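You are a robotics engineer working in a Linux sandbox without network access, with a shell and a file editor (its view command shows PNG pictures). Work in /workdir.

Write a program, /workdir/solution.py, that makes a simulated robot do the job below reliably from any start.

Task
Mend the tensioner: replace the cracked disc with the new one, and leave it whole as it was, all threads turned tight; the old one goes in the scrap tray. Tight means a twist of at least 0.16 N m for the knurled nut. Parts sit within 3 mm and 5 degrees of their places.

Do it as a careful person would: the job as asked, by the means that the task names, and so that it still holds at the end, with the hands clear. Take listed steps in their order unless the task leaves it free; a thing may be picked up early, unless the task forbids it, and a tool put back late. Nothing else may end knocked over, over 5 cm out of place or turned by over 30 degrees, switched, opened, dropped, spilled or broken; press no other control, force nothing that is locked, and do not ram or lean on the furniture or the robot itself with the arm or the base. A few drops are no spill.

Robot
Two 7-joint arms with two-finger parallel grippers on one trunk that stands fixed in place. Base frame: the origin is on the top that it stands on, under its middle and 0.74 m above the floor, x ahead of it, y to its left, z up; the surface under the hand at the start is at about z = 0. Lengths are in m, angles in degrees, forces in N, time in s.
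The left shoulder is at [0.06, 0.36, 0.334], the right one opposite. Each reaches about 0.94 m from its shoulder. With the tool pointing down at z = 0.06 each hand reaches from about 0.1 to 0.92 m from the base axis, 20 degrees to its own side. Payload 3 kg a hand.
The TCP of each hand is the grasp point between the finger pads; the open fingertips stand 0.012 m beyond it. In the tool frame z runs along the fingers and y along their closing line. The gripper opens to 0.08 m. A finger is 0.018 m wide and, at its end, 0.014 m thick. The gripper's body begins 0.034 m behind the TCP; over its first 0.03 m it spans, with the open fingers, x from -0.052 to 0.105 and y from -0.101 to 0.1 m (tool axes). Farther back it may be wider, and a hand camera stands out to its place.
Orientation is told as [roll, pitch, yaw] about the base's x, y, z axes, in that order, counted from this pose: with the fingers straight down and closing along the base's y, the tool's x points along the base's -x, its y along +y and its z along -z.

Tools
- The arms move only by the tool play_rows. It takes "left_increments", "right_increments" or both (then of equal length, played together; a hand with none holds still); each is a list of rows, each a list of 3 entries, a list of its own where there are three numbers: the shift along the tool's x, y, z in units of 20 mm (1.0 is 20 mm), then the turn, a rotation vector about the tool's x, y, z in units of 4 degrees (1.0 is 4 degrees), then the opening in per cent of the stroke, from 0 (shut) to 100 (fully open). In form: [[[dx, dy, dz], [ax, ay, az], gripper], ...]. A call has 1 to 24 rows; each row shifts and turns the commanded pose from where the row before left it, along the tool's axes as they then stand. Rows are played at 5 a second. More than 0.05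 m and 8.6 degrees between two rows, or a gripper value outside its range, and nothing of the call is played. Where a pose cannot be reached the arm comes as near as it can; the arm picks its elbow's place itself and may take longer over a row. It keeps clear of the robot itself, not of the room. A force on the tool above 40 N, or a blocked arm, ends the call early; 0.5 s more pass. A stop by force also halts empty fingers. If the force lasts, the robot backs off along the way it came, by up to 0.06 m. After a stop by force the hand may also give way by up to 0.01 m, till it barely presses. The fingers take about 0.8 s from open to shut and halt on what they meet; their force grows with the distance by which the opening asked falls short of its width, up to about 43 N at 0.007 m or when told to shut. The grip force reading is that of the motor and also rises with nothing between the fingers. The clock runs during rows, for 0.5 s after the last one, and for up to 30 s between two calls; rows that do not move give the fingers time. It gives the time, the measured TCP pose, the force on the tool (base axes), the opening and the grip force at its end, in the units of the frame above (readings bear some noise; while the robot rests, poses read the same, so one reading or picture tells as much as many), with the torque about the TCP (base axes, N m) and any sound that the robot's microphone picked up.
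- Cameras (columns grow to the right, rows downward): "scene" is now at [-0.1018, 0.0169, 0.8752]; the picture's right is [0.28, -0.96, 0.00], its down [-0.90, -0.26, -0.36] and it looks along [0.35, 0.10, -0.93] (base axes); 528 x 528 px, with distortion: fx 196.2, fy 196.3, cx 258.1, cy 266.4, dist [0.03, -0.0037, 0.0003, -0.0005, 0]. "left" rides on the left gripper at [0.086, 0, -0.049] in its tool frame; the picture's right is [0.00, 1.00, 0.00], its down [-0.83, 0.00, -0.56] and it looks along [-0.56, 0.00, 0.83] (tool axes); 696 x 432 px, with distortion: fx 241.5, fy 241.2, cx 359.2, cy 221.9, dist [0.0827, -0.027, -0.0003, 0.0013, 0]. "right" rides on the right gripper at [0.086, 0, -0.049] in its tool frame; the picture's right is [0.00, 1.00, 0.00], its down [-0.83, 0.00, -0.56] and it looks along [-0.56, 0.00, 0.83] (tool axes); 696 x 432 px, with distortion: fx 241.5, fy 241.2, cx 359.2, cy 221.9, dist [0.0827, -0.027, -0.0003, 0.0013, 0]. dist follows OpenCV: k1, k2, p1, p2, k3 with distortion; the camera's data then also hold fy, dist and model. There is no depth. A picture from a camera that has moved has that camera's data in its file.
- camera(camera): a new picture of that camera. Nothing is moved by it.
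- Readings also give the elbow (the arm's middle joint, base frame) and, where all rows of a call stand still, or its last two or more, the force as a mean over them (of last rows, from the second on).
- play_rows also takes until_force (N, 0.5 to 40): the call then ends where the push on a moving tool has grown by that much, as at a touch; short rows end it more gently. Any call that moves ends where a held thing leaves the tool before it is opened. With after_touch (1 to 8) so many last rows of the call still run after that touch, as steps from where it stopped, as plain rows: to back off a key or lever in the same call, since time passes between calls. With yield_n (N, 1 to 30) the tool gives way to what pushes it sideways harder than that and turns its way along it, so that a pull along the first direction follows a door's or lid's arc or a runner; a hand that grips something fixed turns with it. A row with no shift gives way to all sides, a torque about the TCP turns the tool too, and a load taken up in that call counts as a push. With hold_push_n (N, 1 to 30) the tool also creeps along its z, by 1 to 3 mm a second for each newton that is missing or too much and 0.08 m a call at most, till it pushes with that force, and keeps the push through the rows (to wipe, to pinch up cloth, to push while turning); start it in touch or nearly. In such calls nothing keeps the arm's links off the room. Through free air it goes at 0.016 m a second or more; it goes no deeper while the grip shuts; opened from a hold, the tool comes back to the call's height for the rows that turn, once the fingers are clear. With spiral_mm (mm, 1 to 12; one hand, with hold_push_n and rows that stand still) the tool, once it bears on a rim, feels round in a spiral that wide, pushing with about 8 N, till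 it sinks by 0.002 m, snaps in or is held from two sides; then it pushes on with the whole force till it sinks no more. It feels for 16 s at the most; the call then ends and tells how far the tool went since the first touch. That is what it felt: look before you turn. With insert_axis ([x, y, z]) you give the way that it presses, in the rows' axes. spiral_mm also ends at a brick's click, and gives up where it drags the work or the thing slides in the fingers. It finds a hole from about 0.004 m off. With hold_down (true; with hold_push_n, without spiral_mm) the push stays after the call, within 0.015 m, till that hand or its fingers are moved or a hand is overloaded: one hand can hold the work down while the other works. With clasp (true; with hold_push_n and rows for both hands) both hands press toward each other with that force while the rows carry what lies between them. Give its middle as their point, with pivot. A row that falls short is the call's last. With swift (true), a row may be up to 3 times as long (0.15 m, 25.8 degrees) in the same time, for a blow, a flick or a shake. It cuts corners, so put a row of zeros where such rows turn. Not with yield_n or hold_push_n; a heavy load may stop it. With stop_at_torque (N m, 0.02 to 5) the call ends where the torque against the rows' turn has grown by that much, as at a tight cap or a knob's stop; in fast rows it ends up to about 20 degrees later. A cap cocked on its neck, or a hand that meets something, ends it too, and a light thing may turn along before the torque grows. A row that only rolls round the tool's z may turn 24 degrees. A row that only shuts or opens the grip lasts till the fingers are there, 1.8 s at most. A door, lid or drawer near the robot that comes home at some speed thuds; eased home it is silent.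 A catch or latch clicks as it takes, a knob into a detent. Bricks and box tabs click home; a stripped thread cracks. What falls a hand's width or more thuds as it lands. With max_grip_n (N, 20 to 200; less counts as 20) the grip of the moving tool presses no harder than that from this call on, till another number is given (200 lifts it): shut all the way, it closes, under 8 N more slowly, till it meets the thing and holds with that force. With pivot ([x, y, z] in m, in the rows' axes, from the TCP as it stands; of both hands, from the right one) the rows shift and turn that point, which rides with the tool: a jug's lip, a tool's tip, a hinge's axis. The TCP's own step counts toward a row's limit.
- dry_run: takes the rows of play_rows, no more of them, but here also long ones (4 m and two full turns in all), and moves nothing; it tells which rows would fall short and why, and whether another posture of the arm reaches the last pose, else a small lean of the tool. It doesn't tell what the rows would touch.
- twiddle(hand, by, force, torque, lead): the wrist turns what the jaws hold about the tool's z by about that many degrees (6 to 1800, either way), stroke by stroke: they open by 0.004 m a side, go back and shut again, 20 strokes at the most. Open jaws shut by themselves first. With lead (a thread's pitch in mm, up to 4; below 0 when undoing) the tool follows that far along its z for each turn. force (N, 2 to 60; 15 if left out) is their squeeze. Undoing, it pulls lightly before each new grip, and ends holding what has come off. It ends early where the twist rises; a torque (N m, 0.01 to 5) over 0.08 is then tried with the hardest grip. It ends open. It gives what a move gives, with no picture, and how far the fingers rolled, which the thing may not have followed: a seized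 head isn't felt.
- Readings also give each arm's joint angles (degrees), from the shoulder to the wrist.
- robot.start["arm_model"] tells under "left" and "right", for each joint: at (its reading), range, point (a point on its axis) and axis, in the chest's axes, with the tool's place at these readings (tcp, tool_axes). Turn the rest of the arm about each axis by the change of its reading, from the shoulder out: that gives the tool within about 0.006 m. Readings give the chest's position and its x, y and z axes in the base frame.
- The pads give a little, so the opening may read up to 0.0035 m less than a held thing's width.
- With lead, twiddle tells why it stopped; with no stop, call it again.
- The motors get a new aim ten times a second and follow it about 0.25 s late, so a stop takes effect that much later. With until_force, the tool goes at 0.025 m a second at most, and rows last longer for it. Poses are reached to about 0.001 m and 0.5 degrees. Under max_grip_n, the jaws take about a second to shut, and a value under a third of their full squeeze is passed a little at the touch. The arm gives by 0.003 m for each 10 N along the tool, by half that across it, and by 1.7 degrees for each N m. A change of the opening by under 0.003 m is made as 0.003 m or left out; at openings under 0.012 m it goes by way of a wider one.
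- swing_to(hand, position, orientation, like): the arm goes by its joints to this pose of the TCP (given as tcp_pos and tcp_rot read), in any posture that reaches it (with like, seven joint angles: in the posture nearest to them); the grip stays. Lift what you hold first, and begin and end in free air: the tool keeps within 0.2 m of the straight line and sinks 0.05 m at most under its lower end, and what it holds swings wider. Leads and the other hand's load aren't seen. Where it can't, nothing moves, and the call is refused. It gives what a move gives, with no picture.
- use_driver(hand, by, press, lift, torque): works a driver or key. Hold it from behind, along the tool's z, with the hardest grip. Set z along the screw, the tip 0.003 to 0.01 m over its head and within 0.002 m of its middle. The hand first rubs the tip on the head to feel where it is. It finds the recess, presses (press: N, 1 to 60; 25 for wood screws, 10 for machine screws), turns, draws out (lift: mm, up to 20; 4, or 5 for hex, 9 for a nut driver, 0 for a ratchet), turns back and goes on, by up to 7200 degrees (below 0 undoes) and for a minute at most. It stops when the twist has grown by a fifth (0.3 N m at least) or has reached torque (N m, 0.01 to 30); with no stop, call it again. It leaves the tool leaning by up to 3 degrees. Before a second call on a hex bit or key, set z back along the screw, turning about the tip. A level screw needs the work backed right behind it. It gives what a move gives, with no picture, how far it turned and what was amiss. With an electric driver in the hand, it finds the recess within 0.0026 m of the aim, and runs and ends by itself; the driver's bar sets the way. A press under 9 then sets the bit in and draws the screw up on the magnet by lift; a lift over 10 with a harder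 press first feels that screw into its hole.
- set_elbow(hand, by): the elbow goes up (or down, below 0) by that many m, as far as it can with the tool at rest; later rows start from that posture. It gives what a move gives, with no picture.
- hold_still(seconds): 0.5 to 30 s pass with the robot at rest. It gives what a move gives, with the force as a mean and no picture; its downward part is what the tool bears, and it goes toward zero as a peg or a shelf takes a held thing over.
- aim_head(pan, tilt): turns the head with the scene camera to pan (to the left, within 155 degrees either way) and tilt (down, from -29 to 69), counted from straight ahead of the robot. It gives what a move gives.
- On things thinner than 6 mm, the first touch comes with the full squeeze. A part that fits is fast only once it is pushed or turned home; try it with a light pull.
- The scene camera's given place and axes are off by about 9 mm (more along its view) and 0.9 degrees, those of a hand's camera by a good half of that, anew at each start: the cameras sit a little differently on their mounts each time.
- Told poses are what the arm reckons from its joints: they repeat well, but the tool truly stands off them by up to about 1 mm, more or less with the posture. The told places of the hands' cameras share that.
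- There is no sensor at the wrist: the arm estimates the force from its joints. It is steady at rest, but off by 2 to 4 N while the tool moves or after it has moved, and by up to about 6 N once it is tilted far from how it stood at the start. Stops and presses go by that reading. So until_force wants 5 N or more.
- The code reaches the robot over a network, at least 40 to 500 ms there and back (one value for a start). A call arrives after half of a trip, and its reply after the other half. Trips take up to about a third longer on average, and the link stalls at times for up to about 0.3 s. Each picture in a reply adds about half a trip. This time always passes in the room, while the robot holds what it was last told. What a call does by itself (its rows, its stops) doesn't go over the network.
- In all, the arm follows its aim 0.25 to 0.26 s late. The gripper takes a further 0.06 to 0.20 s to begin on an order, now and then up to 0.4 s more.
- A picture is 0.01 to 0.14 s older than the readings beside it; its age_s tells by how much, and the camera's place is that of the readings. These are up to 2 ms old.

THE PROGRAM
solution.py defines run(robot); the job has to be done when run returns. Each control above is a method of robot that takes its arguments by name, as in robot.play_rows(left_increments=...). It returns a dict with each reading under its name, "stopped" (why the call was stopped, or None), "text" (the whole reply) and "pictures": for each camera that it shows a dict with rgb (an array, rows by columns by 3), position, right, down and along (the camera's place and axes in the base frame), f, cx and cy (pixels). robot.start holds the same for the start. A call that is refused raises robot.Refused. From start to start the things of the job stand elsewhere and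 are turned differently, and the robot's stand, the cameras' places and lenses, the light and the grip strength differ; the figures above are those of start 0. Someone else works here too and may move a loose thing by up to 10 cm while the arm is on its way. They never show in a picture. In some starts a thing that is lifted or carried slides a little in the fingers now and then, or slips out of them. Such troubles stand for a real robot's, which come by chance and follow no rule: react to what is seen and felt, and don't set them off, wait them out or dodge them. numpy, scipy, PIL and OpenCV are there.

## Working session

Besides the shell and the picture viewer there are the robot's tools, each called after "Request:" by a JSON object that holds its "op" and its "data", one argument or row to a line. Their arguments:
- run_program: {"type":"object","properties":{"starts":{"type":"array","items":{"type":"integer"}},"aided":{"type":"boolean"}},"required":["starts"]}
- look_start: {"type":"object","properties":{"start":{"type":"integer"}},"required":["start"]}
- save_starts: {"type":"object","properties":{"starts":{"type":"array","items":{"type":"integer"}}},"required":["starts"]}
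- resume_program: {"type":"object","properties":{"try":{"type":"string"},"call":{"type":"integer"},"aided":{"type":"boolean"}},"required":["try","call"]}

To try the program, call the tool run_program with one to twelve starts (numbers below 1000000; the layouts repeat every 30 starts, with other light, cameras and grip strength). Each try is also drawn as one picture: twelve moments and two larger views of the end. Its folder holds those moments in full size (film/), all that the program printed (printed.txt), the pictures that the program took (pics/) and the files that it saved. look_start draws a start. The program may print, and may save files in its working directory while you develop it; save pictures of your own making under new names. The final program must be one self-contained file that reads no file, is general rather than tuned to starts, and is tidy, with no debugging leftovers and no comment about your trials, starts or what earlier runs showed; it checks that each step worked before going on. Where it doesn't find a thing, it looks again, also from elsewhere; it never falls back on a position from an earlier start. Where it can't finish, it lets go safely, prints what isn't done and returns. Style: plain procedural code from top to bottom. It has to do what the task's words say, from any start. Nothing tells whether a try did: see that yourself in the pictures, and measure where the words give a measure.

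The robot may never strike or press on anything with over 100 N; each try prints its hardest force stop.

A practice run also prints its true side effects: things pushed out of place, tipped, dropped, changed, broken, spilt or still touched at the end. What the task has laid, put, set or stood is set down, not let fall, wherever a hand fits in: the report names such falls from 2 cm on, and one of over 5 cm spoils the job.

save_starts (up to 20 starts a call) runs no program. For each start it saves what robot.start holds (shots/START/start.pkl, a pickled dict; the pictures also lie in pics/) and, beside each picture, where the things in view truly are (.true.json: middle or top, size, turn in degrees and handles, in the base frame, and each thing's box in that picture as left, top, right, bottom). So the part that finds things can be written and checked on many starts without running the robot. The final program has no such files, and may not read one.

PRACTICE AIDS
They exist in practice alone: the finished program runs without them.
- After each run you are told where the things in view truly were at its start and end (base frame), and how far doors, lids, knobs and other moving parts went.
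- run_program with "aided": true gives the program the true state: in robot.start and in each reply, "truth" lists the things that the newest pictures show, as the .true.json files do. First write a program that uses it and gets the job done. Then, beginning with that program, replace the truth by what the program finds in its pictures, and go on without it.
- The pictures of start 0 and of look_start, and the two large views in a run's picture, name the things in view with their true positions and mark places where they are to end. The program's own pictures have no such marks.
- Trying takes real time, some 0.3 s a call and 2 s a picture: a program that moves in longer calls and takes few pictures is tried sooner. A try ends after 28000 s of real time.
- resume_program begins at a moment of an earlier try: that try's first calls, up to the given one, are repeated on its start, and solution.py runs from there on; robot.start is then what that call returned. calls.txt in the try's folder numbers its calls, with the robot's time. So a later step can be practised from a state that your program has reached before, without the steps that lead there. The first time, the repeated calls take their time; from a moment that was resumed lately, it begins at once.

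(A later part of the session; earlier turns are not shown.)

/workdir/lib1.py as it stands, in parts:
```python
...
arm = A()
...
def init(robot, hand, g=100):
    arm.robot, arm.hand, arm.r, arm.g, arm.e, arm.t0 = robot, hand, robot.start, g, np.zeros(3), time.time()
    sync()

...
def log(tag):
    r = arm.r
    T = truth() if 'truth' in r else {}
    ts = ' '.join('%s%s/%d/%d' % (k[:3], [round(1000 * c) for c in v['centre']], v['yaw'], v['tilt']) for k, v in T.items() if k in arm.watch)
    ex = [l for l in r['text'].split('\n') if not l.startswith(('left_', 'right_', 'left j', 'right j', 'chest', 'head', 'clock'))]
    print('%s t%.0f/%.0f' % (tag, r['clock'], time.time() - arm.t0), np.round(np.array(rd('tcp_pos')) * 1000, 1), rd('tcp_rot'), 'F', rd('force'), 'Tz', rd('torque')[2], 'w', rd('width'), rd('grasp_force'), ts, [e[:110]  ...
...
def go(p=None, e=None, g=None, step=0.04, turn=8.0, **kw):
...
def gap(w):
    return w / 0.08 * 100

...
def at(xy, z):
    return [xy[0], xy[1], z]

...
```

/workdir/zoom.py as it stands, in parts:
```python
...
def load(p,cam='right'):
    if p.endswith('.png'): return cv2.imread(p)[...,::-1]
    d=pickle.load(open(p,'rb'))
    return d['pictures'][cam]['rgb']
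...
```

Request:
{"op": "resume_program", "data": {
  "try": "runs/010_start0",
  "call": 142,
  "aided": true
}}

```text
start 0: the program ran to its end; ended at 272 s after 41 calls; force stops 0; side effects: none; picture: runs/011_start0/film.png
truly, at the start (base frame, m): tensioner base middle [0.3, 0.111, 0.043], turned -74.0 degrees; seat plate middle [0.3, 0.111, 0.039], turned -74.0 degrees; disc middle [0.394, -0.078, 0.014], turned -79.0 degrees; brass weight middle [0.3, 0.111, 0.064], turned -74.0 degrees; knurled nut middle [0.3, 0.111, 0.081], turned -74.0 degrees; cracked disc middle [0.3, 0.111, 0.05], turned -74.0 degrees; scrap tin top [0.312, 0.303, 0.004], turned -61.0 degrees; tensioner leaflet middle [0.605, 0.013, 0.133], turned -84.0 degrees; scrap tray middle [0.312, 0.303, 0.013], turned -61.0 degrees; tensioner parts board middle [0.353, -0.104, 0.008], turned -71.0 degrees
truly, at the end (base frame, m): tensioner base middle [0.3, 0.111, 0.043], turned -75.0 degrees; seat plate middle [0.3, 0.111, 0.039], turned -85.0 degrees; disc middle [0.3, 0.11, 0.05], turned -133.0 degrees; brass weight middle [0.3, 0.11, 0.064], turned -74.0 degrees; knurled nut middle [0.3, 0.111, 0.081], turned -11.0 degrees; cracked disc middle [0.312, 0.303, 0.01], turned -94.0 degrees; scrap tin top [0.312, 0.303, 0.004], turned -61.0 degrees; scrap tray middle [0.312, 0.303, 0.013], turned -61.0 degrees; tensioner parts board middle [0.353, -0.104, 0.008], turned -71.0 degrees; tensioner leaflet middle [0.605, 0.013, 0.133], turned -84.0 degrees
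touch t198/6 [299.7 111.2  94.3] [-0.1, 0.0, 179.9] F [-0.7, -0.9, 2.0] Tz -0.11 w 0.0268 17.9 ten[300, 111, 43]/-73/0 knu[300, 111, 88]/-15/0 ['stopped in row 1 (right hand): the force on the tool changed by as much as was asked; the commanded pose now l']
turned t200/23 [299.7 111.4  93.6] [0.0, -0.1, -59.1] F [-4.4, 1.0, 2.8] Tz -0.18 w 0.0268 17.7 ten[300, 111, 43]/-73/0 knu[300, 111, 88]/106/0 
turned t209/51 [299.7 111.2  91.5] [0.0, 0.1, -60.0] F [-3.2, -1.3, 0.1] Tz 0.06 w 0.0268 17.4 ten[300, 111, 43]/-73/0 knu[300, 111, 87]/-134/0 
turned t217/77 [299.6 111.5  90.4] [0.0, 0.0, -59.9] F [-3.0, 1.6, 0.4] Tz 0.02 w 0.0268 17.4 ten[300, 111, 43]/-73/0 knu[300, 111, 86]/-15/0 
turned t224/102 [299.7 111.   90. ] [0.1, 0.0, -59.9] F [-2.4, -1.8, 1.8] Tz -0.03 w 0.0268 16.6 ten[300, 111, 43]/-73/0 knu[300, 111, 85]/105/0 
turned t232/125 [299.5 110.9  88.8] [-0.1, 0.2, -59.8] F [-2.0, -1.8, 0.8] Tz -0.12 w 0.0268 16.9 ten[300, 111, 43]/-73/0 knu[300, 111, 84]/-135/0 
turned t239/145 [299.4 111.   87.9] [0.1, 0.1, -60.0] F [-1.2, -0.3, 0.2] Tz -0.2 w 0.0268 16.9 ten[300, 111, 43]/-73/0 knu[300, 111, 83]/-16/0 
turned t246/171 [299.6 110.8  86.8] [-0.1, 0.1, -59.7] F [-1.7, -2.0, -0.6] Tz -0.08 w 0.0269 17.1 ten[300, 111, 43]/-73/0 knu[300, 111, 83]/105/0 
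turned t254/197 [299.5 110.8  85.7] [-0.1, 0.2, -60.0] F [-3.4, -0.5, 0.8] Tz -0.01 w 0.0268 17.2 ten[300, 111, 43]/-73/0 knu[300, 111, 82]/-135/0 
turned t262/218 [299.9 110.3  84.8] [-0.1, 0.2, -59.4] F [-2.7, -2.8, 2.5] Tz 0.2 w 0.027 18.3 ten[300, 111, 43]/-73/0 knu[300, 111, 81]/-11/0 
grip t267/226 [299.8 110.7  84.5] [-0.2, -0.1, -179.5] F [-1.6, -1.5, 1.3] Tz 0.08 w 0.027 17.6 ten[300, 111, 43]/-73/0 knu[300, 111, 81]/-11/0 
turned t269/235 [299.3 110.7  84.6] [0.0, 0.0, 116.5] F [-3.0, -0.7, 1.3] Tz -0.21 w 0.0273 22.8 ten[300, 111, 43]/-75/0 knu[300, 111, 81]/-11/0 ['stopped in row 7 (right hand): the torque grew by the amount asked; the commanded pose is now the measured one']
back t272/240 [301.1 110.6  84.3] [-0.2, -0.2, -179.2] F [-1.7, -0.8, 0.2] Tz -0.11 w 0.0361 0.1 ten[300, 111, 43]/-75/0 knu[300, 111, 81]/-11/0
```

```bash
cd /workdir; d=$(ls -dt runs/* | head -1); echo $d; cut -c1-330 $d/printed.txt | head -3; tail -1 $d/calls.txt
```

```text
runs/011_start0
touch t198/6 [299.7 111.2  94.3] [-0.1, 0.0, 179.9] F [-0.7, -0.9, 2.0] Tz -0.11 w 0.0268 17.9 ten[300, 111, 43]/-73/0 knu[300, 111, 88]/-15/0 ['stopped in row 1 (right hand): the force on the tool changed by as much as was asked; the commanded pose now l']
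turned t200/23 [299.7 111.4  93.6] [0.0, -0.1, -59.1] F [-4.4, 1.0, 2.8] Tz -0.18 w 0.0268 17.7 ten[300, 111, 43]/-73/0 knu[300, 111, 88]/106/0 
turned t209/51 [299.7 111.2  91.5] [0.0, 0.1, -60.0] F [-3.2, -1.3, 0.1] Tz 0.06 w 0.0268 17.4 ten[300, 111, 43]/-73/0 knu[300, 111, 87]/-134/0 
183 271.5 s play_rows
```

```bash
cd /workdir; cat lib1.py > solution.py; cat >> solution.py <<'EOF'

def run(robot):
    init(robot, 'right', gap(0.036))
    arm.e[2] = 180 + (arm.e[2] - 180 + 180) % 360 - 180
    arm.watch = ('tensioner base', 'knurled nut')
    b = np.array([0.2998, 0.1108])
    go(at(b, 0.087), [0, 0, 150], turn=24, swift=True)
    for i in range(3):
        go(e=arm.e - [0, 0, 2]); log('free')
    go(g=0); log('grip')
    for i in range(14):
        go(e=arm.e - [0, 0, 2]); log('step')
    go(g=gap(0.036)); log('open')
EOF
```

```text
(no output)
```

Request:
{"op": "resume_program", "data": {
  "try": "runs/011_start0",
  "call": 183,
  "aided": true
}}

```text
start 0: the program ran to its end; ended at 289 s after 20 calls; force stops 0; side effects: none; picture: runs/012_start0/film.png
truly, at the start (base frame, m): tensioner base middle [0.3, 0.111, 0.043], turned -74.0 degrees; seat plate middle [0.3, 0.111, 0.039], turned -74.0 degrees; disc middle [0.394, -0.078, 0.014], turned -79.0 degrees; brass weight middle [0.3, 0.111, 0.064], turned -74.0 degrees; knurled nut middle [0.3, 0.111, 0.081], turned -74.0 degrees; cracked disc middle [0.3, 0.111, 0.05], turned -74.0 degrees; scrap tin top [0.312, 0.303, 0.004], turned -61.0 degrees; tensioner leaflet middle [0.605, 0.013, 0.133], turned -84.0 degrees; scrap tray middle [0.312, 0.303, 0.013], turned -61.0 degrees; tensioner parts board middle [0.353, -0.104, 0.008], turned -71.0 degrees
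truly, at the end (base frame, m): tensioner base middle [0.3, 0.111, 0.043], turned -75.0 degrees; seat plate middle [0.3, 0.111, 0.039], turned -85.0 degrees; disc middle [0.3, 0.11, 0.05], turned -133.0 degrees; brass weight middle [0.3, 0.11, 0.064], turned -74.0 degrees; knurled nut middle [0.3, 0.111, 0.081], turned -19.0 degrees; cracked disc middle [0.312, 0.303, 0.01], turned -94.0 degrees; scrap tin top [0.312, 0.303, 0.004], turned -61.0 degrees; scrap tray middle [0.312, 0.303, 0.013], turned -61.0 degrees; tensioner parts board middle [0.353, -0.104, 0.008], turned -71.0 degrees; tensioner leaflet middle [0.605, 0.013, 0.133], turned -84.0 degrees
.0, -1.4, 0.2] Tz -0.19 w 0.0361 0.1 ten[300, 111, 43]/-75/0 knu[300, 111, 81]/-11/0 
free t275/3 [299.3 110.3  86.7] [0.1, 0.0, 143.8] F [-0.6, -1.4, 0.1] Tz -0.03 w 0.0361 0.0 ten[300, 111, 43]/-75/0 knu[300, 111, 81]/-11/0 
grip t276/6 [299.4 110.6  86.7] [0.1, -0.1, 143.8] F [0.1, -0.2, 0.6] Tz 0.0 w 0.027 43.0 ten[300, 111, 43]/-75/0 knu[300, 111, 81]/-11/0 
step t277/9 [299.4 110.6  86.7] [0.1, -0.1, 142.2] F [-0.6, -0.4, -0.7] Tz 0.11 w 0.027 43.0 ten[300, 111, 43]/-75/0 knu[300, 111, 81]/-13/0 
step t278/13 [299.4 110.6  86.7] [0.1, -0.1, 140.3] F [-2.0, -1.2, -0.2] Tz 0.17 w 0.027 43.1 ten[300, 111, 43]/-75/0 knu[300, 111, 81]/-15/0 
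step t278/16 [299.4 110.6  86.7] [0.1, -0.1, 137.9] F [-1.0, -2.8, -0.5] Tz 0.18 w 0.027 43.3 ten[300, 111, 43]/-75/0 knu[300, 111, 81]/-17/0 
step t279/19 [299.3 110.6  86.7] [0.1, -0.1, 136.1] F [0.0, -2.1, 0.9] Tz 0.27 w 0.027 43.2 ten[300, 111, 43]/-75/0 knu[300, 111, 81]/-19/0 
step t280/21 [299.2 110.7  86.7] [0.0, -0.1, 134.5] F [-1.0, -1.3, 0.5] Tz 0.26 w 0.027 43.1 ten[300, 111, 43]/-75/0 knu[300, 111, 81]/-19/0 
step t281/26 [299.4 110.6  86.7] [0.0, -0.2, 132.3] F [-1.7, -1.7, 1.3] Tz 0.35 w 0.0272 43.1 ten[300, 111, 43]/-75/0 knu[300, 111, 81]/-19/0 
step t282/31 [299.4 110.5  86.7] [0.0, -0.2, 129.9] F [-1.9, -1.1, 1.2] Tz 0.09 w 0.0272 43.2 ten[300, 111, 43]/-75/0 knu[300, 111, 81]/-19/0 
step t283/35 [299.3 110.6  86.7] [0.0, -0.2, 128.3] F [-1.0, -1.5, 0.3] Tz 0.12 w 0.0272 43.4 ten[300, 111, 43]/-75/0 knu[300, 111, 81]/-19/0 
step t283/39 [299.2 110.8  86.7] [0.0, -0.2, 126.0] F [-1.1, 0.1, 0.1] Tz 0.06 w 0.027 42.8 ten[300, 111, 43]/-75/0 knu[300, 111, 81]/-19/0 
step t284/42 [299.3 110.7  86.7] [0.0, 0.1, 123.8] F [-2.8, -1.5, -0.3] Tz 0.16 w 0.027 43.0 ten[300, 111, 43]/-75/0 knu[300, 111, 81]/-19/0 
step t285/45 [299.4 110.6  86.7] [0.0, 0.0, 121.7] F [-1.1, -1.6, -0.2] Tz 0.06 w 0.0268 43.2 ten[300, 111, 43]/-75/0 knu[300, 111, 81]/-19/0 
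step t286/50 [299.4 110.6  86.7] [0.0, 0.0, 119.7] F [-1.6, -1.2, 0.1] Tz 0.1 w 0.0267 43.3 ten[300, 111, 43]/-75/0 knu[300, 111, 81]/-19/0 
step t287/55 [299.4 110.7  86.7] [0.0, 0.0, 117.9] F [-1.7, -1.8, 0.3] Tz -0.04 w 0.0267 42.4 ten[300, 111, 43]/-75/0 knu[300, 111, 81]/-19/0 
step t288/61 [299.3 110.8  86.7] [0.0, 0.0, 116.0] F [-1.1, -1.7, 0.6] Tz 0.23 w 0.0267 42.5 ten[300, 111, 43]/-75/0 knu[300, 111, 81]/-19/0 
open t288/65 [299.3 110.8  86.7] [0.0, 0.0, 115.5] F [-1.9, -1.5, 1.0] Tz -0.08 w 0.0367 0.0 ten[300, 111, 43]/-75/0 knu[300, 111, 81]/-19/0
```

```bash
cd /workdir; d=$(ls -dt runs/* | head -1); echo $d; cut -c1-330 $d/printed.txt | head -8; tail -1 $d/calls.txt
```

```text
runs/012_start0
free t273/2 [299.4 110.3  87. ] [0.1, 0.0, 147.7] F [-1.4, -1.2, 0.4] Tz 0.02 w 0.0361 0.0 ten[300, 111, 43]/-75/0 knu[300, 111, 81]/-11/0 
free t274/2 [299.1 110.5  86.8] [0.1, -0.1, 145.5] F [-1.0, -1.4, 0.2] Tz -0.19 w 0.0361 0.1 ten[300, 111, 43]/-75/0 knu[300, 111, 81]/-11/0 
free t275/3 [299.3 110.3  86.7] [0.1, 0.0, 143.8] F [-0.6, -1.4, 0.1] Tz -0.03 w 0.0361 0.0 ten[300, 111, 43]/-75/0 knu[300, 111, 81]/-11/0 
grip t276/6 [299.4 110.6  86.7] [0.1, -0.1, 143.8] F [0.1, -0.2, 0.6] Tz 0.0 w 0.027 43.0 ten[300, 111, 43]/-75/0 knu[300, 111, 81]/-11/0 
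step t277/9 [299.4 110.6  86.7] [0.1, -0.1, 142.2] F [-0.6, -0.4, -0.7] Tz 0.11 w 0.027 43.0 ten[300, 111, 43]/-75/0 knu[300, 111, 81]/-13/0 
step t278/13 [299.4 110.6  86.7] [0.1, -0.1, 140.3] F [-2.0, -1.2, -0.2] Tz 0.17 w 0.027 43.1 ten[300, 111, 43]/-75/0 knu[300, 111, 81]/-15/0 
step t278/16 [299.4 110.6  86.7] [0.1, -0.1, 137.9] F [-1.0, -2.8, -0.5] Tz 0.18 w 0.027 43.3 ten[300, 111, 43]/-75/0 knu[300, 111, 81]/-17/0 
step t279/19 [299.3 110.6  86.7] [0.1, -0.1, 136.1] F [0.0, -2.1, 0.9] Tz 0.27 w 0.027 43.2 ten[300, 111, 43]/-75/0 knu[300, 111, 81]/-19/0 
203 288.5 s play_rows
```

```bash
cd /workdir; cat lib1.py > solution.py; cat >> solution.py <<'EOF'

def run(robot):
    init(robot, 'right', gap(0.036))
    arm.e[2] = 180 + (arm.e[2] - 180 + 180) % 360 - 180
    arm.watch = ('tensioner base', 'knurled nut')
    b = np.array([0.2998, 0.1108])
    go(at(b, 0.087), [0, 0, 120], turn=24, swift=True)
    for tq in (0.1, 0.16, 0.22, 0.3, 0.6):
        arm.r = robot.twiddle(hand='right', by=90, force=15, torque=tq, lead=1.25)
        log('tw %.2f' % tq)
    print({k: v for k, v in arm.r.items() if not k.startswith(('left', 'right', 'truth', 'text', 'chest'))})
EOF
```

```text
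(no output)
```

Request:
{"op": "resume_program", "data": {
  "try": "runs/011_start0",
  "call": 183,
  "aided": true
}}

```text
start 0: the program ran to its end; ended at 337 s after 6 calls; force stops 0; side effects: none; picture: runs/013_start0/film.png
truly, at the start (base frame, m): tensioner base middle [0.3, 0.111, 0.043], turned -74.0 degrees; seat plate middle [0.3, 0.111, 0.039], turned -74.0 degrees; disc middle [0.394, -0.078, 0.014], turned -79.0 degrees; brass weight middle [0.3, 0.111, 0.064], turned -74.0 degrees; knurled nut middle [0.3, 0.111, 0.081], turned -74.0 degrees; cracked disc middle [0.3, 0.111, 0.05], turned -74.0 degrees; scrap tin top [0.312, 0.303, 0.004], turned -61.0 degrees; tensioner leaflet middle [0.605, 0.013, 0.133], turned -84.0 degrees; scrap tray middle [0.312, 0.303, 0.013], turned -61.0 degrees; tensioner parts board middle [0.353, -0.104, 0.008], turned -71.0 degrees
truly, at the end (base frame, m): tensioner base middle [0.299, 0.111, 0.043], turned -75.0 degrees; seat plate middle [0.3, 0.111, 0.039], turned -86.0 degrees; disc middle [0.3, 0.11, 0.05], turned -133.0 degrees; brass weight middle [0.3, 0.11, 0.064], turned -75.0 degrees; knurled nut middle [0.299, 0.111, 0.081], turned -19.0 degrees; cracked disc middle [0.312, 0.303, 0.01], turned -94.0 degrees; scrap tin top [0.312, 0.303, 0.004], turned -61.0 degrees; scrap tray middle [0.312, 0.303, 0.013], turned -61.0 degrees; tensioner parts board middle [0.353, -0.104, 0.008], turned -71.0 degrees; tensioner leaflet middle [0.605, 0.013, 0.133], turned -84.0 degrees
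tw 0.10 t285/34 [299.4 110.4  87.1] [0.0, 0.1, 119.1] F [-2.3, -0.3, -0.7] Tz -0.12 w 0.0423 0.1 ten[300, 111, 43]/-75/0 knu[300, 111, 81]/-11/0 ['fingers rolled: 0.0', 'strokes: 2', 'stopped: the twist at the wrist rose to the torque asked for']
tw 0.16 t298/71 [299.4 110.5  87. ] [0.0, 0.1, 116.8] F [-1.4, -0.7, -0.3] Tz -0.08 w 0.0424 0.1 ten[300, 111, 43]/-75/0 knu[300, 111, 81]/-11/0 ['fingers rolled: 2.0', 'strokes: 2', 'stopped: the twist at the wrist rose to the torque asked for']
tw 0.22 t311/117 [299.3 110.5  86.5] [0.0, 0.0, 89.0] F [-1.5, -1.6, 0.6] Tz -0.09 w 0.0428 0.1 ten[300, 111, 43]/-75/0 knu[300, 111, 81]/-17/0 ['fingers rolled: 22.0', 'strokes: 2', 'stopped: the twist at the wrist rose to the torque asked for']
tw 0.30 t321/155 [299.6 110.7  86.3] [0.0, -0.1, -1.0] F [-1.4, -0.4, 1.4] Tz 0.02 w 0.0421 0.0 ten[299, 111, 43]/-75/0 knu[299, 111, 81]/-19/0 ['fingers rolled: 90.0', 'strokes: 2']
tw 0.60 t337/198 [299.4 110.6  85.8] [0.0, -0.2, -31.1] F [-1.3, -0.6, -0.9] Tz 0.08 w 0.0421 0.1 ten[299, 111, 43]/-75/0 knu[299, 111, 81]/-19/0 ['fingers rolled: 90.0', 'strokes: 2']
{'stopped': None, 'clock': 336.7, 'head pan, tilt': [16.2, 68.8], 'fingers rolled': 90.0, 'strokes': 2, 'pictures': {}}
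```

```bash
cd /workdir; cat > vis0.py <<'EOF'
import pickle, numpy as np, cv2
from scipy.spatial.transform import Rotation as Rot
from scipy.optimize import least_squares
def getpic(path, cam=None):
    d = pickle.load(open(path, 'rb'))
    cam = cam or list(d['pictures'])[0]
    return d['pictures'][cam], d
def frame(pic, fix):
    R = np.array([pic['right'], pic['down'], pic['along']], float).T
    return np.array(pic['position']) + R @ fix[:3], R @ Rot.from_rotvec(fix[3:6]).as_matrix()
def project(pic, fix, X):
    p, R = frame(pic, fix)
    c = (X - p) @ R
    x, y = c[..., 0] / c[..., 2], c[..., 1] / c[..., 2]
    k1, k2, p1, p2, k3 = pic['dist']
    r2 = x * x + y * y
    k = 1 + r2 * (k1 + r2 * (k2 + r2 * k3))
    return np.stack([pic['f'] * (x * k + 2 * p1 * x * y + p2 * (r2 + 2 * x * x)) + pic['cx'], pic['fy'] * (y * k + p1 * (r2 + 2 * y * y) + 2 * p2 * x * y) + pic['cy']], -1)
def ray(pic, fix, uv):
    p, R = frame(pic, fix)
    K = np.array([[pic['f'], 0, pic['cx']], [0, pic['fy'], pic['cy']], [0, 0, 1]])
    n = cv2.undistortPoints(np.array(uv, float).reshape(-1, 1, 2), K, np.array(pic['dist'])).reshape(-1, 2)
    return p, np.c_[n, np.ones(len(n))] @ R.T
def onplane(pic, fix, uv, z):
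    p, d = ray(pic, fix, uv)
    return p + d * ((z - p[2]) / d[:, 2:])
TH = np.linspace(0, 2 * np.pi, 180, endpoint=False)
def ring(r, z):
    return np.c_[r * np.cos(TH), r * np.sin(TH), np.full(len(TH), z)]
EOF
python3 - <<'EOF'
from vis0 import *
# hand-marked points in the start 0 pictures: nut hole, disc hole; solve camera offset
P={n:getpic(f'runs/005_start0/{n}.pkl')[0] for n in ['a0','a2','a3','a4','a5','a6']}
def dark(pic,uv,r):
    g=cv2.GaussianBlur(pic['rgb'].astype(np.float32).mean(2),(0,0),0.7)
    u,v=uv; c=g[v-r:v+r+1,u-r:u+r+1]; t=(c.min()+np.median(np.r_[c[0],c[-1],c[:,0],c[:,-1]]))/2
    m=(c<t).astype(np.uint8); pts=cv2.findNonZero(m); h=cv2.convexHull(pts); M=cv2.moments(h)
    return np.array([u-r+M['m10']/M['m00'],v-r+M['m01']/M['m00']])
obs=[('a2',(363,211),8,(0.3,0.111,0.089)),('a3',(366,277),12,(0.3,0.111,0.089)),('a5',(361,209),11,(0.394,-0.078,0.019)),('a6',(365,277),15,(0.394,-0.078,0.019)),('a2',(189,250),9,(0.394,-0.078,0.019)),('a3',(149,294),10,(0.394,-0.078,0.019)),('a0',(308,181),6,(0.394,-0.078,0.019)),('a0',(472,122),6,(0.3,0.111,0.089))]
O=[(P[n],dark(P[n],uv,r),np.array(X)) for n,uv,r,X in obs]
def f(x): return np.r_[np.concatenate([project(p,x,X)-uv for p,uv,X in O]),x[:3]/0.01,x[3:]/0.02]
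s=least_squares(f,np.zeros(6),x_scale=0.001); fix=s.x
print(fix[:3]*1000,np.degrees(fix[3:]),np.round(s.fun,1)); np.save('tmp/fix0.npy',fix)
def tri(L):
    def g(X): return np.concatenate([project(P[n],fix,X)-np.array(uv) for n,uv in L])
    s=least_squares(g,[0.3,0,0.02]); return s.x,np.round(s.fun,1)
def loc(X,c,yaw):
    a=np.radians(yaw); d=X[:2]-c; return np.round(1000*np.array([d@[np.cos(a),np.sin(a)],d@[-np.sin(a),np.cos(a)],X[2]]),1)
for nm,L in dict(p1=[('a5',(209,95)),('a6',(120,122)),('a3',(7,230)),('a2',(75,193))],p2=[('a5',(363,28)),('a3',(90,197)),('a2',(151,166))],p3=[('a5',(404,187)),('a6',(427,246)),('a3',(178,277))]).items():
    X,r=tri(L); print(nm,loc(X,np.array([0.353,-0.104]),-71),r)
for nm,L in dict(g1=[('a3',(276,246)),('a4',(271,233)),('a2',(295,202))],g2=[('a3',(465,201)),('a4',(478,200)),('a2',(436,164))],corner=[('a3',(250,171)),('a4',(224,147)),('a2',(273,144))]).items():
    X,r=tri(L); print(nm,loc(X,np.array([0.3,0.111]),-74),r)
p1=getpic('runs/005_start0/a1.pkl')[0]
# leaflet: foot corners and top edge
print(onplane(p1,fix,[(696-1-210/2,432-1-638/2),(696-1-1043/2,432-1-572/2)],0.0), onplane(p1,fix,[(696-1-700/2,432-1-43/2)],0.265))
EOF
```

```text
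[-4.10778361  0.72729072 -0.10150697] [ 0.32217835  0.25196051 -0.09467283] [ 0.6 -1.   0.  -1.   0.3  0.8 -0.4  1.3  0.1 -0.1 -0.1 -0.1 -0.   0.2
 -0.4 -0.2 -0.4  0.1 -0.   0.3  0.2 -0.1]
p1 [ 42.7 -41.7  13.1] [-0.1 -0.5  0.3  0.8 -1.5 -1.   1.  -0.4]
p2 [-42.1 -41.8  13.6] [-0.1 -0.2  0.4  0.4 -0.3 -0.1]
p3 [-42.5  41.9  14.1] [-0.4 -1.3 -0.   0.5  0.6  0.7]
g1 [60.9  1.3 44.5] [-0.4  0.2  0.3 -0.1  0.  -0.2]
g2 [-60.4   0.5  44.2] [-0.9  0.4  0.7 -0.   0.  -0.2]
corner [ 69.2 -41.4  10.8] [-0.6 -0.3  0.  -0.1  0.8  0.5]
[[ 0.49359044  0.21568998  0.        ]
 [ 0.53568075 -0.20970108  0.        ]] [[ 0.66290185 -0.01827779  0.265     ]]
```

```bash
cd /workdir; cat > motion.py <<'EOF'
# ---------------------------------------------------------------- moving an arm

def axes(angles):
    return Rotation.from_euler('xyz', angles, degrees=True).as_matrix() @ np.diag([-1.0, 1.0, -1.0])


def at(xy, z):
    return np.array([xy[0], xy[1], z], float)


def reading(arm, name):
    return np.array(arm.reply[arm.hand + '_' + name], float)


def resync(arm):
    """Take the measured pose as the commanded one, keeping count of the wrist's turn."""
    roll, pitch, yaw = reading(arm, 'tcp_rot')
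    arm.pos = reading(arm, 'tcp_pos')
    arm.ang = np.array([roll, pitch, arm.ang[2] + (yaw - arm.ang[2] + 180) % 360 - 180])


def new_arm(robot, hand):
    arm = SimpleNamespace(robot=robot, hand=hand, side=1 if hand == 'left' else -1, reply=robot.start,
                          ang=np.zeros(3), gap=0.08, fix=np.zeros(6))
    resync(arm)
    return arm


def row(shift, turn, gap):
    return [[float(v) / 0.02 for v in shift], [float(v) / 4 for v in turn], float(gap) / 0.0008]


def line_rows(pos0, ang0, pos1, ang1, gap, step=0.045, turn=8.0):
    n = max(1, math.ceil(np.linalg.norm(pos1 - pos0) / step), math.ceil(np.linalg.norm(ang1 - ang0) / turn))
    frames = [axes(ang0 + (ang1 - ang0) * i / n) for i in range(n + 1)]
    return [row(a.T @ (pos1 - pos0) / n, Rotation.from_matrix(a.T @ b).as_rotvec(degrees=True), gap)
            for a, b in zip(frames, frames[1:])]


def roll_rows(by, gap, turn=24.0):
    """Rows that turn the downward hand by so many degrees, anticlockwise from above."""
    n = max(1, math.ceil(abs(by) / turn))
    return [row((0, 0, 0), (0, 0, -by / n), gap)] * n


def play(arm, rows, **options):
    """Play rows; True if all of them were carried out."""
    for i in range(0, len(rows), 24):
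        arm.reply = arm.robot.play_rows(**{arm.hand + '_increments': rows[i:i + 24]}, **options)
        if arm.reply['stopped'] or 'out of reach' in arm.reply['text']:
            log(arm, 'stop')  # DEBUG
            return False
    return True


def move(arm, pos=None, ang=None, gap=None, step=0.045, **options):
    """Move the tool in a straight line; True if it got there."""
    pos = arm.pos if pos is None else np.array(pos, float)
    ang = arm.ang if ang is None else np.array(ang, float)
    arm.gap = arm.gap if gap is None else gap
    if play(arm, line_rows(arm.pos, arm.ang, pos, ang, arm.gap, step), **options):
        arm.pos, arm.ang = pos, ang
        return True
    arm.ang = (arm.ang + ang) / 2
    resync(arm)
    return False


def roll_to(arm, yaw):
    by = yaw - arm.ang[2]
    if abs(by) < 1 or play(arm, roll_rows(by, arm.gap)):
        arm.ang = arm.ang + [0, 0, by if abs(by) >= 1 else 0]
        return True
    arm.ang = arm.ang + [0, 0, by / 2]
    resync(arm)
    return False


def rows_in_reach(arm, rows):
    """How many of the rows, from the first on, the arm could follow."""
    text = arm.robot.dry_run(**{arm.hand + '_increments': rows})['text']
    short = re.search(r'fall short: row (\d+)', text)
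    return int(short.group(1)) - 1 if short else len(rows)


def way_rows(arm, poses):
    """Long rows, for a dry run, from the present pose through the given ones."""
    rows, pos, ang = [], arm.pos, arm.ang
    for p, a in poses:
        p, a = np.array(p, float), np.array(a, float)
        rows += line_rows(pos, ang, p, a, arm.gap, 0.3, 60.0)
        pos, ang = p, a
    return rows


def can_reach(arm, poses):
    rows = way_rows(arm, poses)
    return rows_in_reach(arm, rows) == len(rows)
EOF
cat > head.py <<'EOF'
import math
import re
from types import SimpleNamespace

import cv2
import numpy as np
from scipy.optimize import least_squares
from scipy.spatial.transform import Rotation
EOF
cat > dbg.py <<'EOF'
import pickle, time
T0 = time.time()
TRUTH = {}
COUNT = [0]
def keep(r):
    for t in r.get('truth', []):
        TRUTH[t['name']] = t
def log(arm, tag, *names):
    r = arm.reply
    keep(r)
    ts = ' '.join('%s%s/%d/%d' % (k[:3], [round(1000 * c) for c in TRUTH[k]['centre']], TRUTH[k]['yaw'], TRUTH[k]['tilt']) for k in names if k in TRUTH)
    ex = [l[:150] for l in r['text'].split('\n') if not l.startswith(('left_', 'right_', 'left j', 'right j', 'chest', 'head', 'clock'))]
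    print('%s t%.0f/%.0f' % (tag, r['clock'], time.time() - T0), np.round(reading(arm, 'tcp_pos') * 1000, 1), reading(arm, 'tcp_rot'), 'w', reading(arm, 'width'), reading(arm, 'grasp_force'), ts, ex or '')
def dump(arm, r, tag):
    keep(r)
    COUNT[0] += 1
    d = dict(pictures=r['pictures'], truth=r.get('truth'), hand=arm.hand, fix=arm.fix, reading={k: v for k, v in arm.reply.items() if k not in ('pictures', 'truth')})
    pickle.dump(d, open('v%02d_%s.pkl' % (COUNT[0], tag), 'wb'))
EOF
cat > aided.py <<'EOF'

NAME = dict(nut='knurled nut', weight='brass weight', old='cracked disc', new='disc', base='tensioner base')
PART = dict(nut=(0.014, 0.016, 0.073, 0.0145), weight=(0.017, 0.016, 0.056, 0.016), old=(0.023, 0.011, 0.045, 0.0142), new=(0.023, 0.011, 0.045, 0.0142))
HIGH = 0.125
LAST = {}
def snap(arm, tag, cam=None):
    r = arm.robot.camera(camera=cam or arm.hand)
    dump(arm, r, tag)
    for k, t in TRUTH.items():
        if 'centre' in t:
            c = np.array(t['centre'])
            if k in LAST and np.linalg.norm(c - LAST[k]) > 0.004 and k != NAME.get(arm.held):
                print('MOVED', k, LAST[k], c, t['tilt'], 'at', tag)
            LAST[k] = c
def cen(n): return np.array(TRUTH[NAME.get(n, n)]['centre'])
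def local(n, pts):
    t = TRUTH[n]; a = math.radians(t['yaw'])
    return np.array(t['centre'][:2]) + np.array(pts) @ np.array([[math.cos(a), math.sin(a)], [-math.sin(a), math.cos(a)]])
def box(a, b):
    return [(x, y) for x in np.linspace(-a, a, 13) for y in np.linspace(-b, b, 13) if abs(x) == a or abs(y) == b]
def obstacles(skip=None):
    O = [(*cen('base')[:2], 0.023, 0.09)] if skip != 'stack' else []
    O += [(*p, 0.008, 0.053) for p in local('tensioner base', [(0.06, 0), (-0.06, 0)])]
    O += [(*p, 0.002, 0.016) for p in local('tensioner base', box(0.07, 0.045))]
    O += [(*p, 0.002, 0.025) for p in local('scrap tray', box(0.065, 0.055))]
    O += [(*p, 0.004, 0.016) for p in local('tensioner parts board', [(0.042, -0.042), (-0.042, -0.042), (-0.042, 0.042)])]
    for z in (0.02, 0.06, 0.1, 0.14, 0.2, 0.265):
        O += [(*p, 0.005, z + 0.02) for p in local('tensioner leaflet', [(x, -0.096 + 0.56 * z) for x in np.linspace(-0.21, 0.21, 22)])]
    for n in PART:
        if n != skip and np.linalg.norm(cen(n)[:2] - cen('base')[:2]) > 0.01 and cen(n)[2] < 0.04:
            O.append((*cen(n)[:2], PART[n][0], cen(n)[2] + 0.008))
    return np.array(O)
def clearance(O, pos, yaw, gap):
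    d = (np.c_[O[:, :2] - pos[:2], np.zeros(len(O))]) @ axes([0, 0, yaw])
    def to_box(x0, x1, y0, y1, bottom):
        dx = np.maximum(np.maximum(x0 - d[:, 0], d[:, 0] - x1), 0)
        dy = np.maximum(np.maximum(y0 - abs(d[:, 1]), abs(d[:, 1]) - y1), 0)
        return np.maximum(np.hypot(dx, dy) - O[:, 2], 4 * (bottom - O[:, 3])).min()
    return min(to_box(-0.009, 0.009, gap / 2 - 0.006, gap / 2 + 0.014, pos[2] - 0.012) / 0.008, to_box(-0.052, 0.105, 0, 0.101, pos[2] + 0.034) / 0.025, 1.0)
def best_yaw(arm, pos, gap, skip):
    O = obstacles(skip)
    ys = sorted(-arm.side * np.arange(-60, 181, 10), key=lambda y: -clearance(O, pos, y, gap) + abs(y) / 2000)
    for y in ys:
        if can_reach(arm, [(at(pos, HIGH), [0, 0, y]), (pos, [0, 0, y])]):
            print('yaw', y, 'clear %.2f' % clearance(O, pos, y, gap))
            return float(y)
    raise RuntimeError('no yaw')
def travel(arm, xy, yaw, gap=None):
    ok = arm.pos[2] > HIGH - 0.002 or move(arm, at(arm.pos, HIGH), step=0.03)
    return ok and move(arm, at(xy, HIGH), [0, 0, yaw], gap)
def pick(arm, n):
    r, h, home, g = PART[n]
    for attempt in range(4):
        c = cen(n); pos = at(c, c[2] - h / 2 + g); gap = 2 * r + 0.013
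        on_post = c[2] > 0.04 and np.linalg.norm(c[:2] - cen('base')[:2]) < 0.005
        travel(arm, c, best_yaw(arm, pos, gap, 'stack' if on_post else n), gap)
        if not on_post:
            snap(arm, n + '_high')
            if np.linalg.norm(cen(n) - c) > 0.004: continue
            move(arm, pos + [0, 0, 0.04])
        snap(arm, n + '_hover')
        if np.linalg.norm(cen(n) - c) > 0.004: continue
        move(arm, pos, step=0.02)
        snap(arm, n + '_open')
        if np.linalg.norm(cen(n) - c) > 0.004: continue
        move(arm, gap=2 * r - 0.007); arm.held = n; log(arm, 'grip', NAME[n])
        if abs(reading(arm, 'width') - 2 * r) < 0.004:
            move(arm, at(arm.pos, HIGH), step=0.012 if on_post else 0.03); log(arm, 'lifted', NAME[n]); snap(arm, n + '_held')
            if holding(arm, n): return
        move(arm, gap=gap); move(arm, at(arm.pos, HIGH)); snap(arm, n + '_lost'); snap(arm, n + '_lostscene', 'scene')
    raise RuntimeError('pick ' + n)
def holding(arm, n):
    ok = abs(reading(arm, 'width') - 2 * PART[n][0]) < 0.004 and np.linalg.norm(cen(n) - arm.pos) < 0.025
    if not ok:
        log(arm, 'LOST', NAME[n])
    return ok
def lost(arm, n):
    move(arm, gap=0.06); move(arm, at(arm.pos, HIGH)); snap(arm, n + '_lost'); snap(arm, n + '_lostscene', 'scene'); log(arm, 'after loss', NAME[n])
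    if TRUTH[NAME[n]]['tilt'] > 10 and (n == 'nut' or TRUTH[NAME[n]]['tilt'] < 170): raise RuntimeError('tilted ' + n)
    pick(arm, n)
def set_down(arm, n, where, floor):
    r, h, home, g = PART[n]
    while True:
        xy = where()
        travel(arm, xy, best_yaw(arm, at(xy, floor + g), 2 * r + 0.012, n))
        if holding(arm, n):
            snap(arm, n + '_over')
            if np.linalg.norm(where() - xy) > 0.01: continue
            move(arm, at(xy, floor + g + 0.012)); log(arm, 'low', NAME[n])
            if holding(arm, n): break
        lost(arm, n)
    move(arm, at(xy, floor + g - 0.01), until_force=5)
    move(arm, gap=2 * r + 0.012); move(arm, arm.pos + [0, 0, 0.04]); snap(arm, n + '_down'); arm.held = None; log(arm, 'set', NAME[n])
def spot(arm, n):
    O = obstacles(n); b = cen('base')[:2]
    F = np.r_[O[:, :2], local('tensioner parts board', box(0.085, 0.085)), [cen('tensioner parts board')[:2]], [[0.03, 0], [0.1, 0.33], [0.1, -0.33]]]
    C = [np.array([x, y]) for x in np.arange(0.15, 0.45, 0.02) for y in np.arange(-0.4, 0.4, 0.02)]
    C = [c for c in C if np.linalg.norm(F - c, axis=1).min() > 0.06 and c[0] < cen('tensioner leaflet')[0] - 0.12]
    for c in sorted(C, key=lambda c: np.linalg.norm(c - b)):
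        if clearance(O, at(c, 0.014), 0, 0.05) >= 1 and can_reach(arm, [(at(c, HIGH), [0, 0, 0]), (at(c, 0.012), [0, 0, 0])]):
            return c
def fit(arm, n):
    r, h, home, g = PART[n]
    while True:
        b = cen('base')
        travel(arm, b, best_yaw(arm, at(b, home + g), 2 * r + 0.012, 'stack'))
        if holding(arm, n):
            snap(arm, n + '_post'); log(arm, 'over post', NAME[n], NAME['base'])
            if np.linalg.norm(cen('base') - b) > 0.004: continue
            off = cen(n) - arm.pos; off[:2] *= (np.abs(off[:2]) > 0.0012)
            bottom = off[2] - h / 2
            move(arm, at(b[:2] - off[:2], 0.094 - bottom))
            goal = home + (0.0078 if n == 'nut' else 0) - bottom
            move(arm, at(arm.pos, goal - 0.005), until_force=6); log(arm, 'pressed', NAME[n])
            if holding(arm, n): break
        lost(arm, n)
    if arm.pos[2] > goal + 0.003:
        play(arm, [row((0, 0, 0), (0, 0, 0), arm.gap)] * 2, hold_push_n=6, spiral_mm=5); resync(arm); log(arm, 'spiral', NAME[n])
    move(arm, gap=2 * r + 0.012); move(arm, at(arm.pos, HIGH), step=0.03); snap(arm, n + '_fitted'); arm.held = None; log(arm, 'fitted', NAME[n])
def wrist_range(arm, pos):
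    ends = []
    for sign in (-1, 1):
        rows = way_rows(arm, [(pos, arm.ang)]); n = len(rows)
        k = rows_in_reach(arm, rows + roll_rows(sign * 200, arm.gap, 10)) - n
        ends.append(arm.ang[2] + sign * (10 * k - 10))
    print('range', ends)
    lo, hi = ends
    mid = np.clip(-arm.side * 60, lo + min(120, (hi - lo) / 2), hi - min(120, (hi - lo) / 2))
    return max(lo, mid - 120), min(hi, mid + 120)
def stroke(arm, a, b, z, push, grip):
    rows = [row((0, 0, 0), (0, 0, 0), 0.037), row((0, 0, arm.pos[2] - z), (0, 0, 0), 0.037)] + roll_rows(a - arm.ang[2], 0.037)
    rows += [row((0, 0, 0), (0, 0, 0), grip), row((0, 0, push), (0, 0, 0), grip)] + roll_rows(b - a, grip)
    arm.gap = grip
    if play(arm, rows):
        arm.pos, arm.ang = at(arm.pos, z - push), arm.ang + [0, 0, b - arm.ang[2]]
    else:
        raise RuntimeError('stroke')
    log(arm, 'stroke', NAME['nut'], NAME['base'])

def run(robot):
    keep(robot.start)
    arms = [new_arm(robot, h) for h in ('left', 'right')]
    for arm in arms:
        arm.held = None
        move(arm, at(arm.pos, 0.35), [0, 0, 0])
    for arm in sorted(arms, key=lambda a: -a.side * a.pos[1]):
        move(arm, [0.42, arm.side * 0.56, 0.35])
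    snap(arm, 'scene', 'scene')
    arm = arms[0] if cen('base')[1] > 0.03 else arms[1]
    move(arm, [0.24, cen('base')[1] * 0.5, 0.33], [0, 20, 0]); snap(arm, 'overview'); log(arm, 'overview')
    if 'tensioner parts board' not in TRUTH or 'scrap tray' not in TRUTH: raise RuntimeError('truth')
    move(arm, at(cen('base'), 0.20), [0, 0, 0], 0.041); snap(arm, 'stack_high')
    for i in range(3):
        b = cen('base'); move(arm, at(b, HIGH)); snap(arm, 'stack')
        if np.linalg.norm(cen('base') - b) < 0.002: break
    lo, hi = wrist_range(arm, at(b, 0.087))
    for y in (hi, (hi + lo) / 2, lo):
        roll_to(arm, y); snap(arm, 'cal')
    move(arm, at(b, HIGH) - 0.06 * axes(arm.ang)[:, 0]); snap(arm, 'cal')
    b = cen('base'); move(arm, at(b, HIGH))
    move(arm, at(b, 0.087), step=0.02); snap(arm, 'nut_open'); arm.held = 'nut'
    turned = 0
    while turned < 2300:
        stroke(arm, lo, hi, 0.087 + min(turned / 360 * 0.00125, 0.0075), 0, 0 if turned == 0 else 0.023)
        turned += hi - lo
    if not move(arm, arm.pos + [0, 0, 0.005], until_force=6): raise RuntimeError('still on')
    move(arm, at(b, HIGH), step=0.012); log(arm, 'lifted', NAME['nut']); roll_to(arm, 0); snap(arm, 'nut_held')
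    s = spot(arm, 'nut'); set_down(arm, 'nut', lambda: s, 0)
    pick(arm, 'weight'); s = spot(arm, 'weight'); set_down(arm, 'weight', lambda: s, 0)
    pick(arm, 'old'); set_down(arm, 'old', lambda: cen('scrap tray')[:2], 0.004)
    pick(arm, 'new'); fit(arm, 'new')
    pick(arm, 'weight'); fit(arm, 'weight')
    pick(arm, 'nut'); fit(arm, 'nut')
    b = cen('base'); roll_to(arm, hi); move(arm, at(b, 0.095), step=0.02); arm.held = 'nut'
    turned = 0
    while turned < 2200:
        stroke(arm, hi, lo, 0.095 - min(turned / 360 * 0.00125, 0.0075), 0.0012, 0.023)
        turned += hi - lo
    move(arm, gap=0.037); move(arm, at(b, 0.087)); roll_to(arm, (hi + lo) / 2 + 45)
    arm.reply = robot.twiddle(hand=arm.hand, by=60, force=15, torque=0.22, lead=1.25); resync(arm); log(arm, 'twiddle', NAME['nut'], NAME['base'])
    move(arm, at(arm.pos, HIGH), gap=0.045); snap(arm, 'end'); move(arm, at(arm.pos, 0.25))
EOF
cat head.py dbg.py motion.py aided.py > solution.py; python3 -m py_compile solution.py
```

```text
(no output)
```

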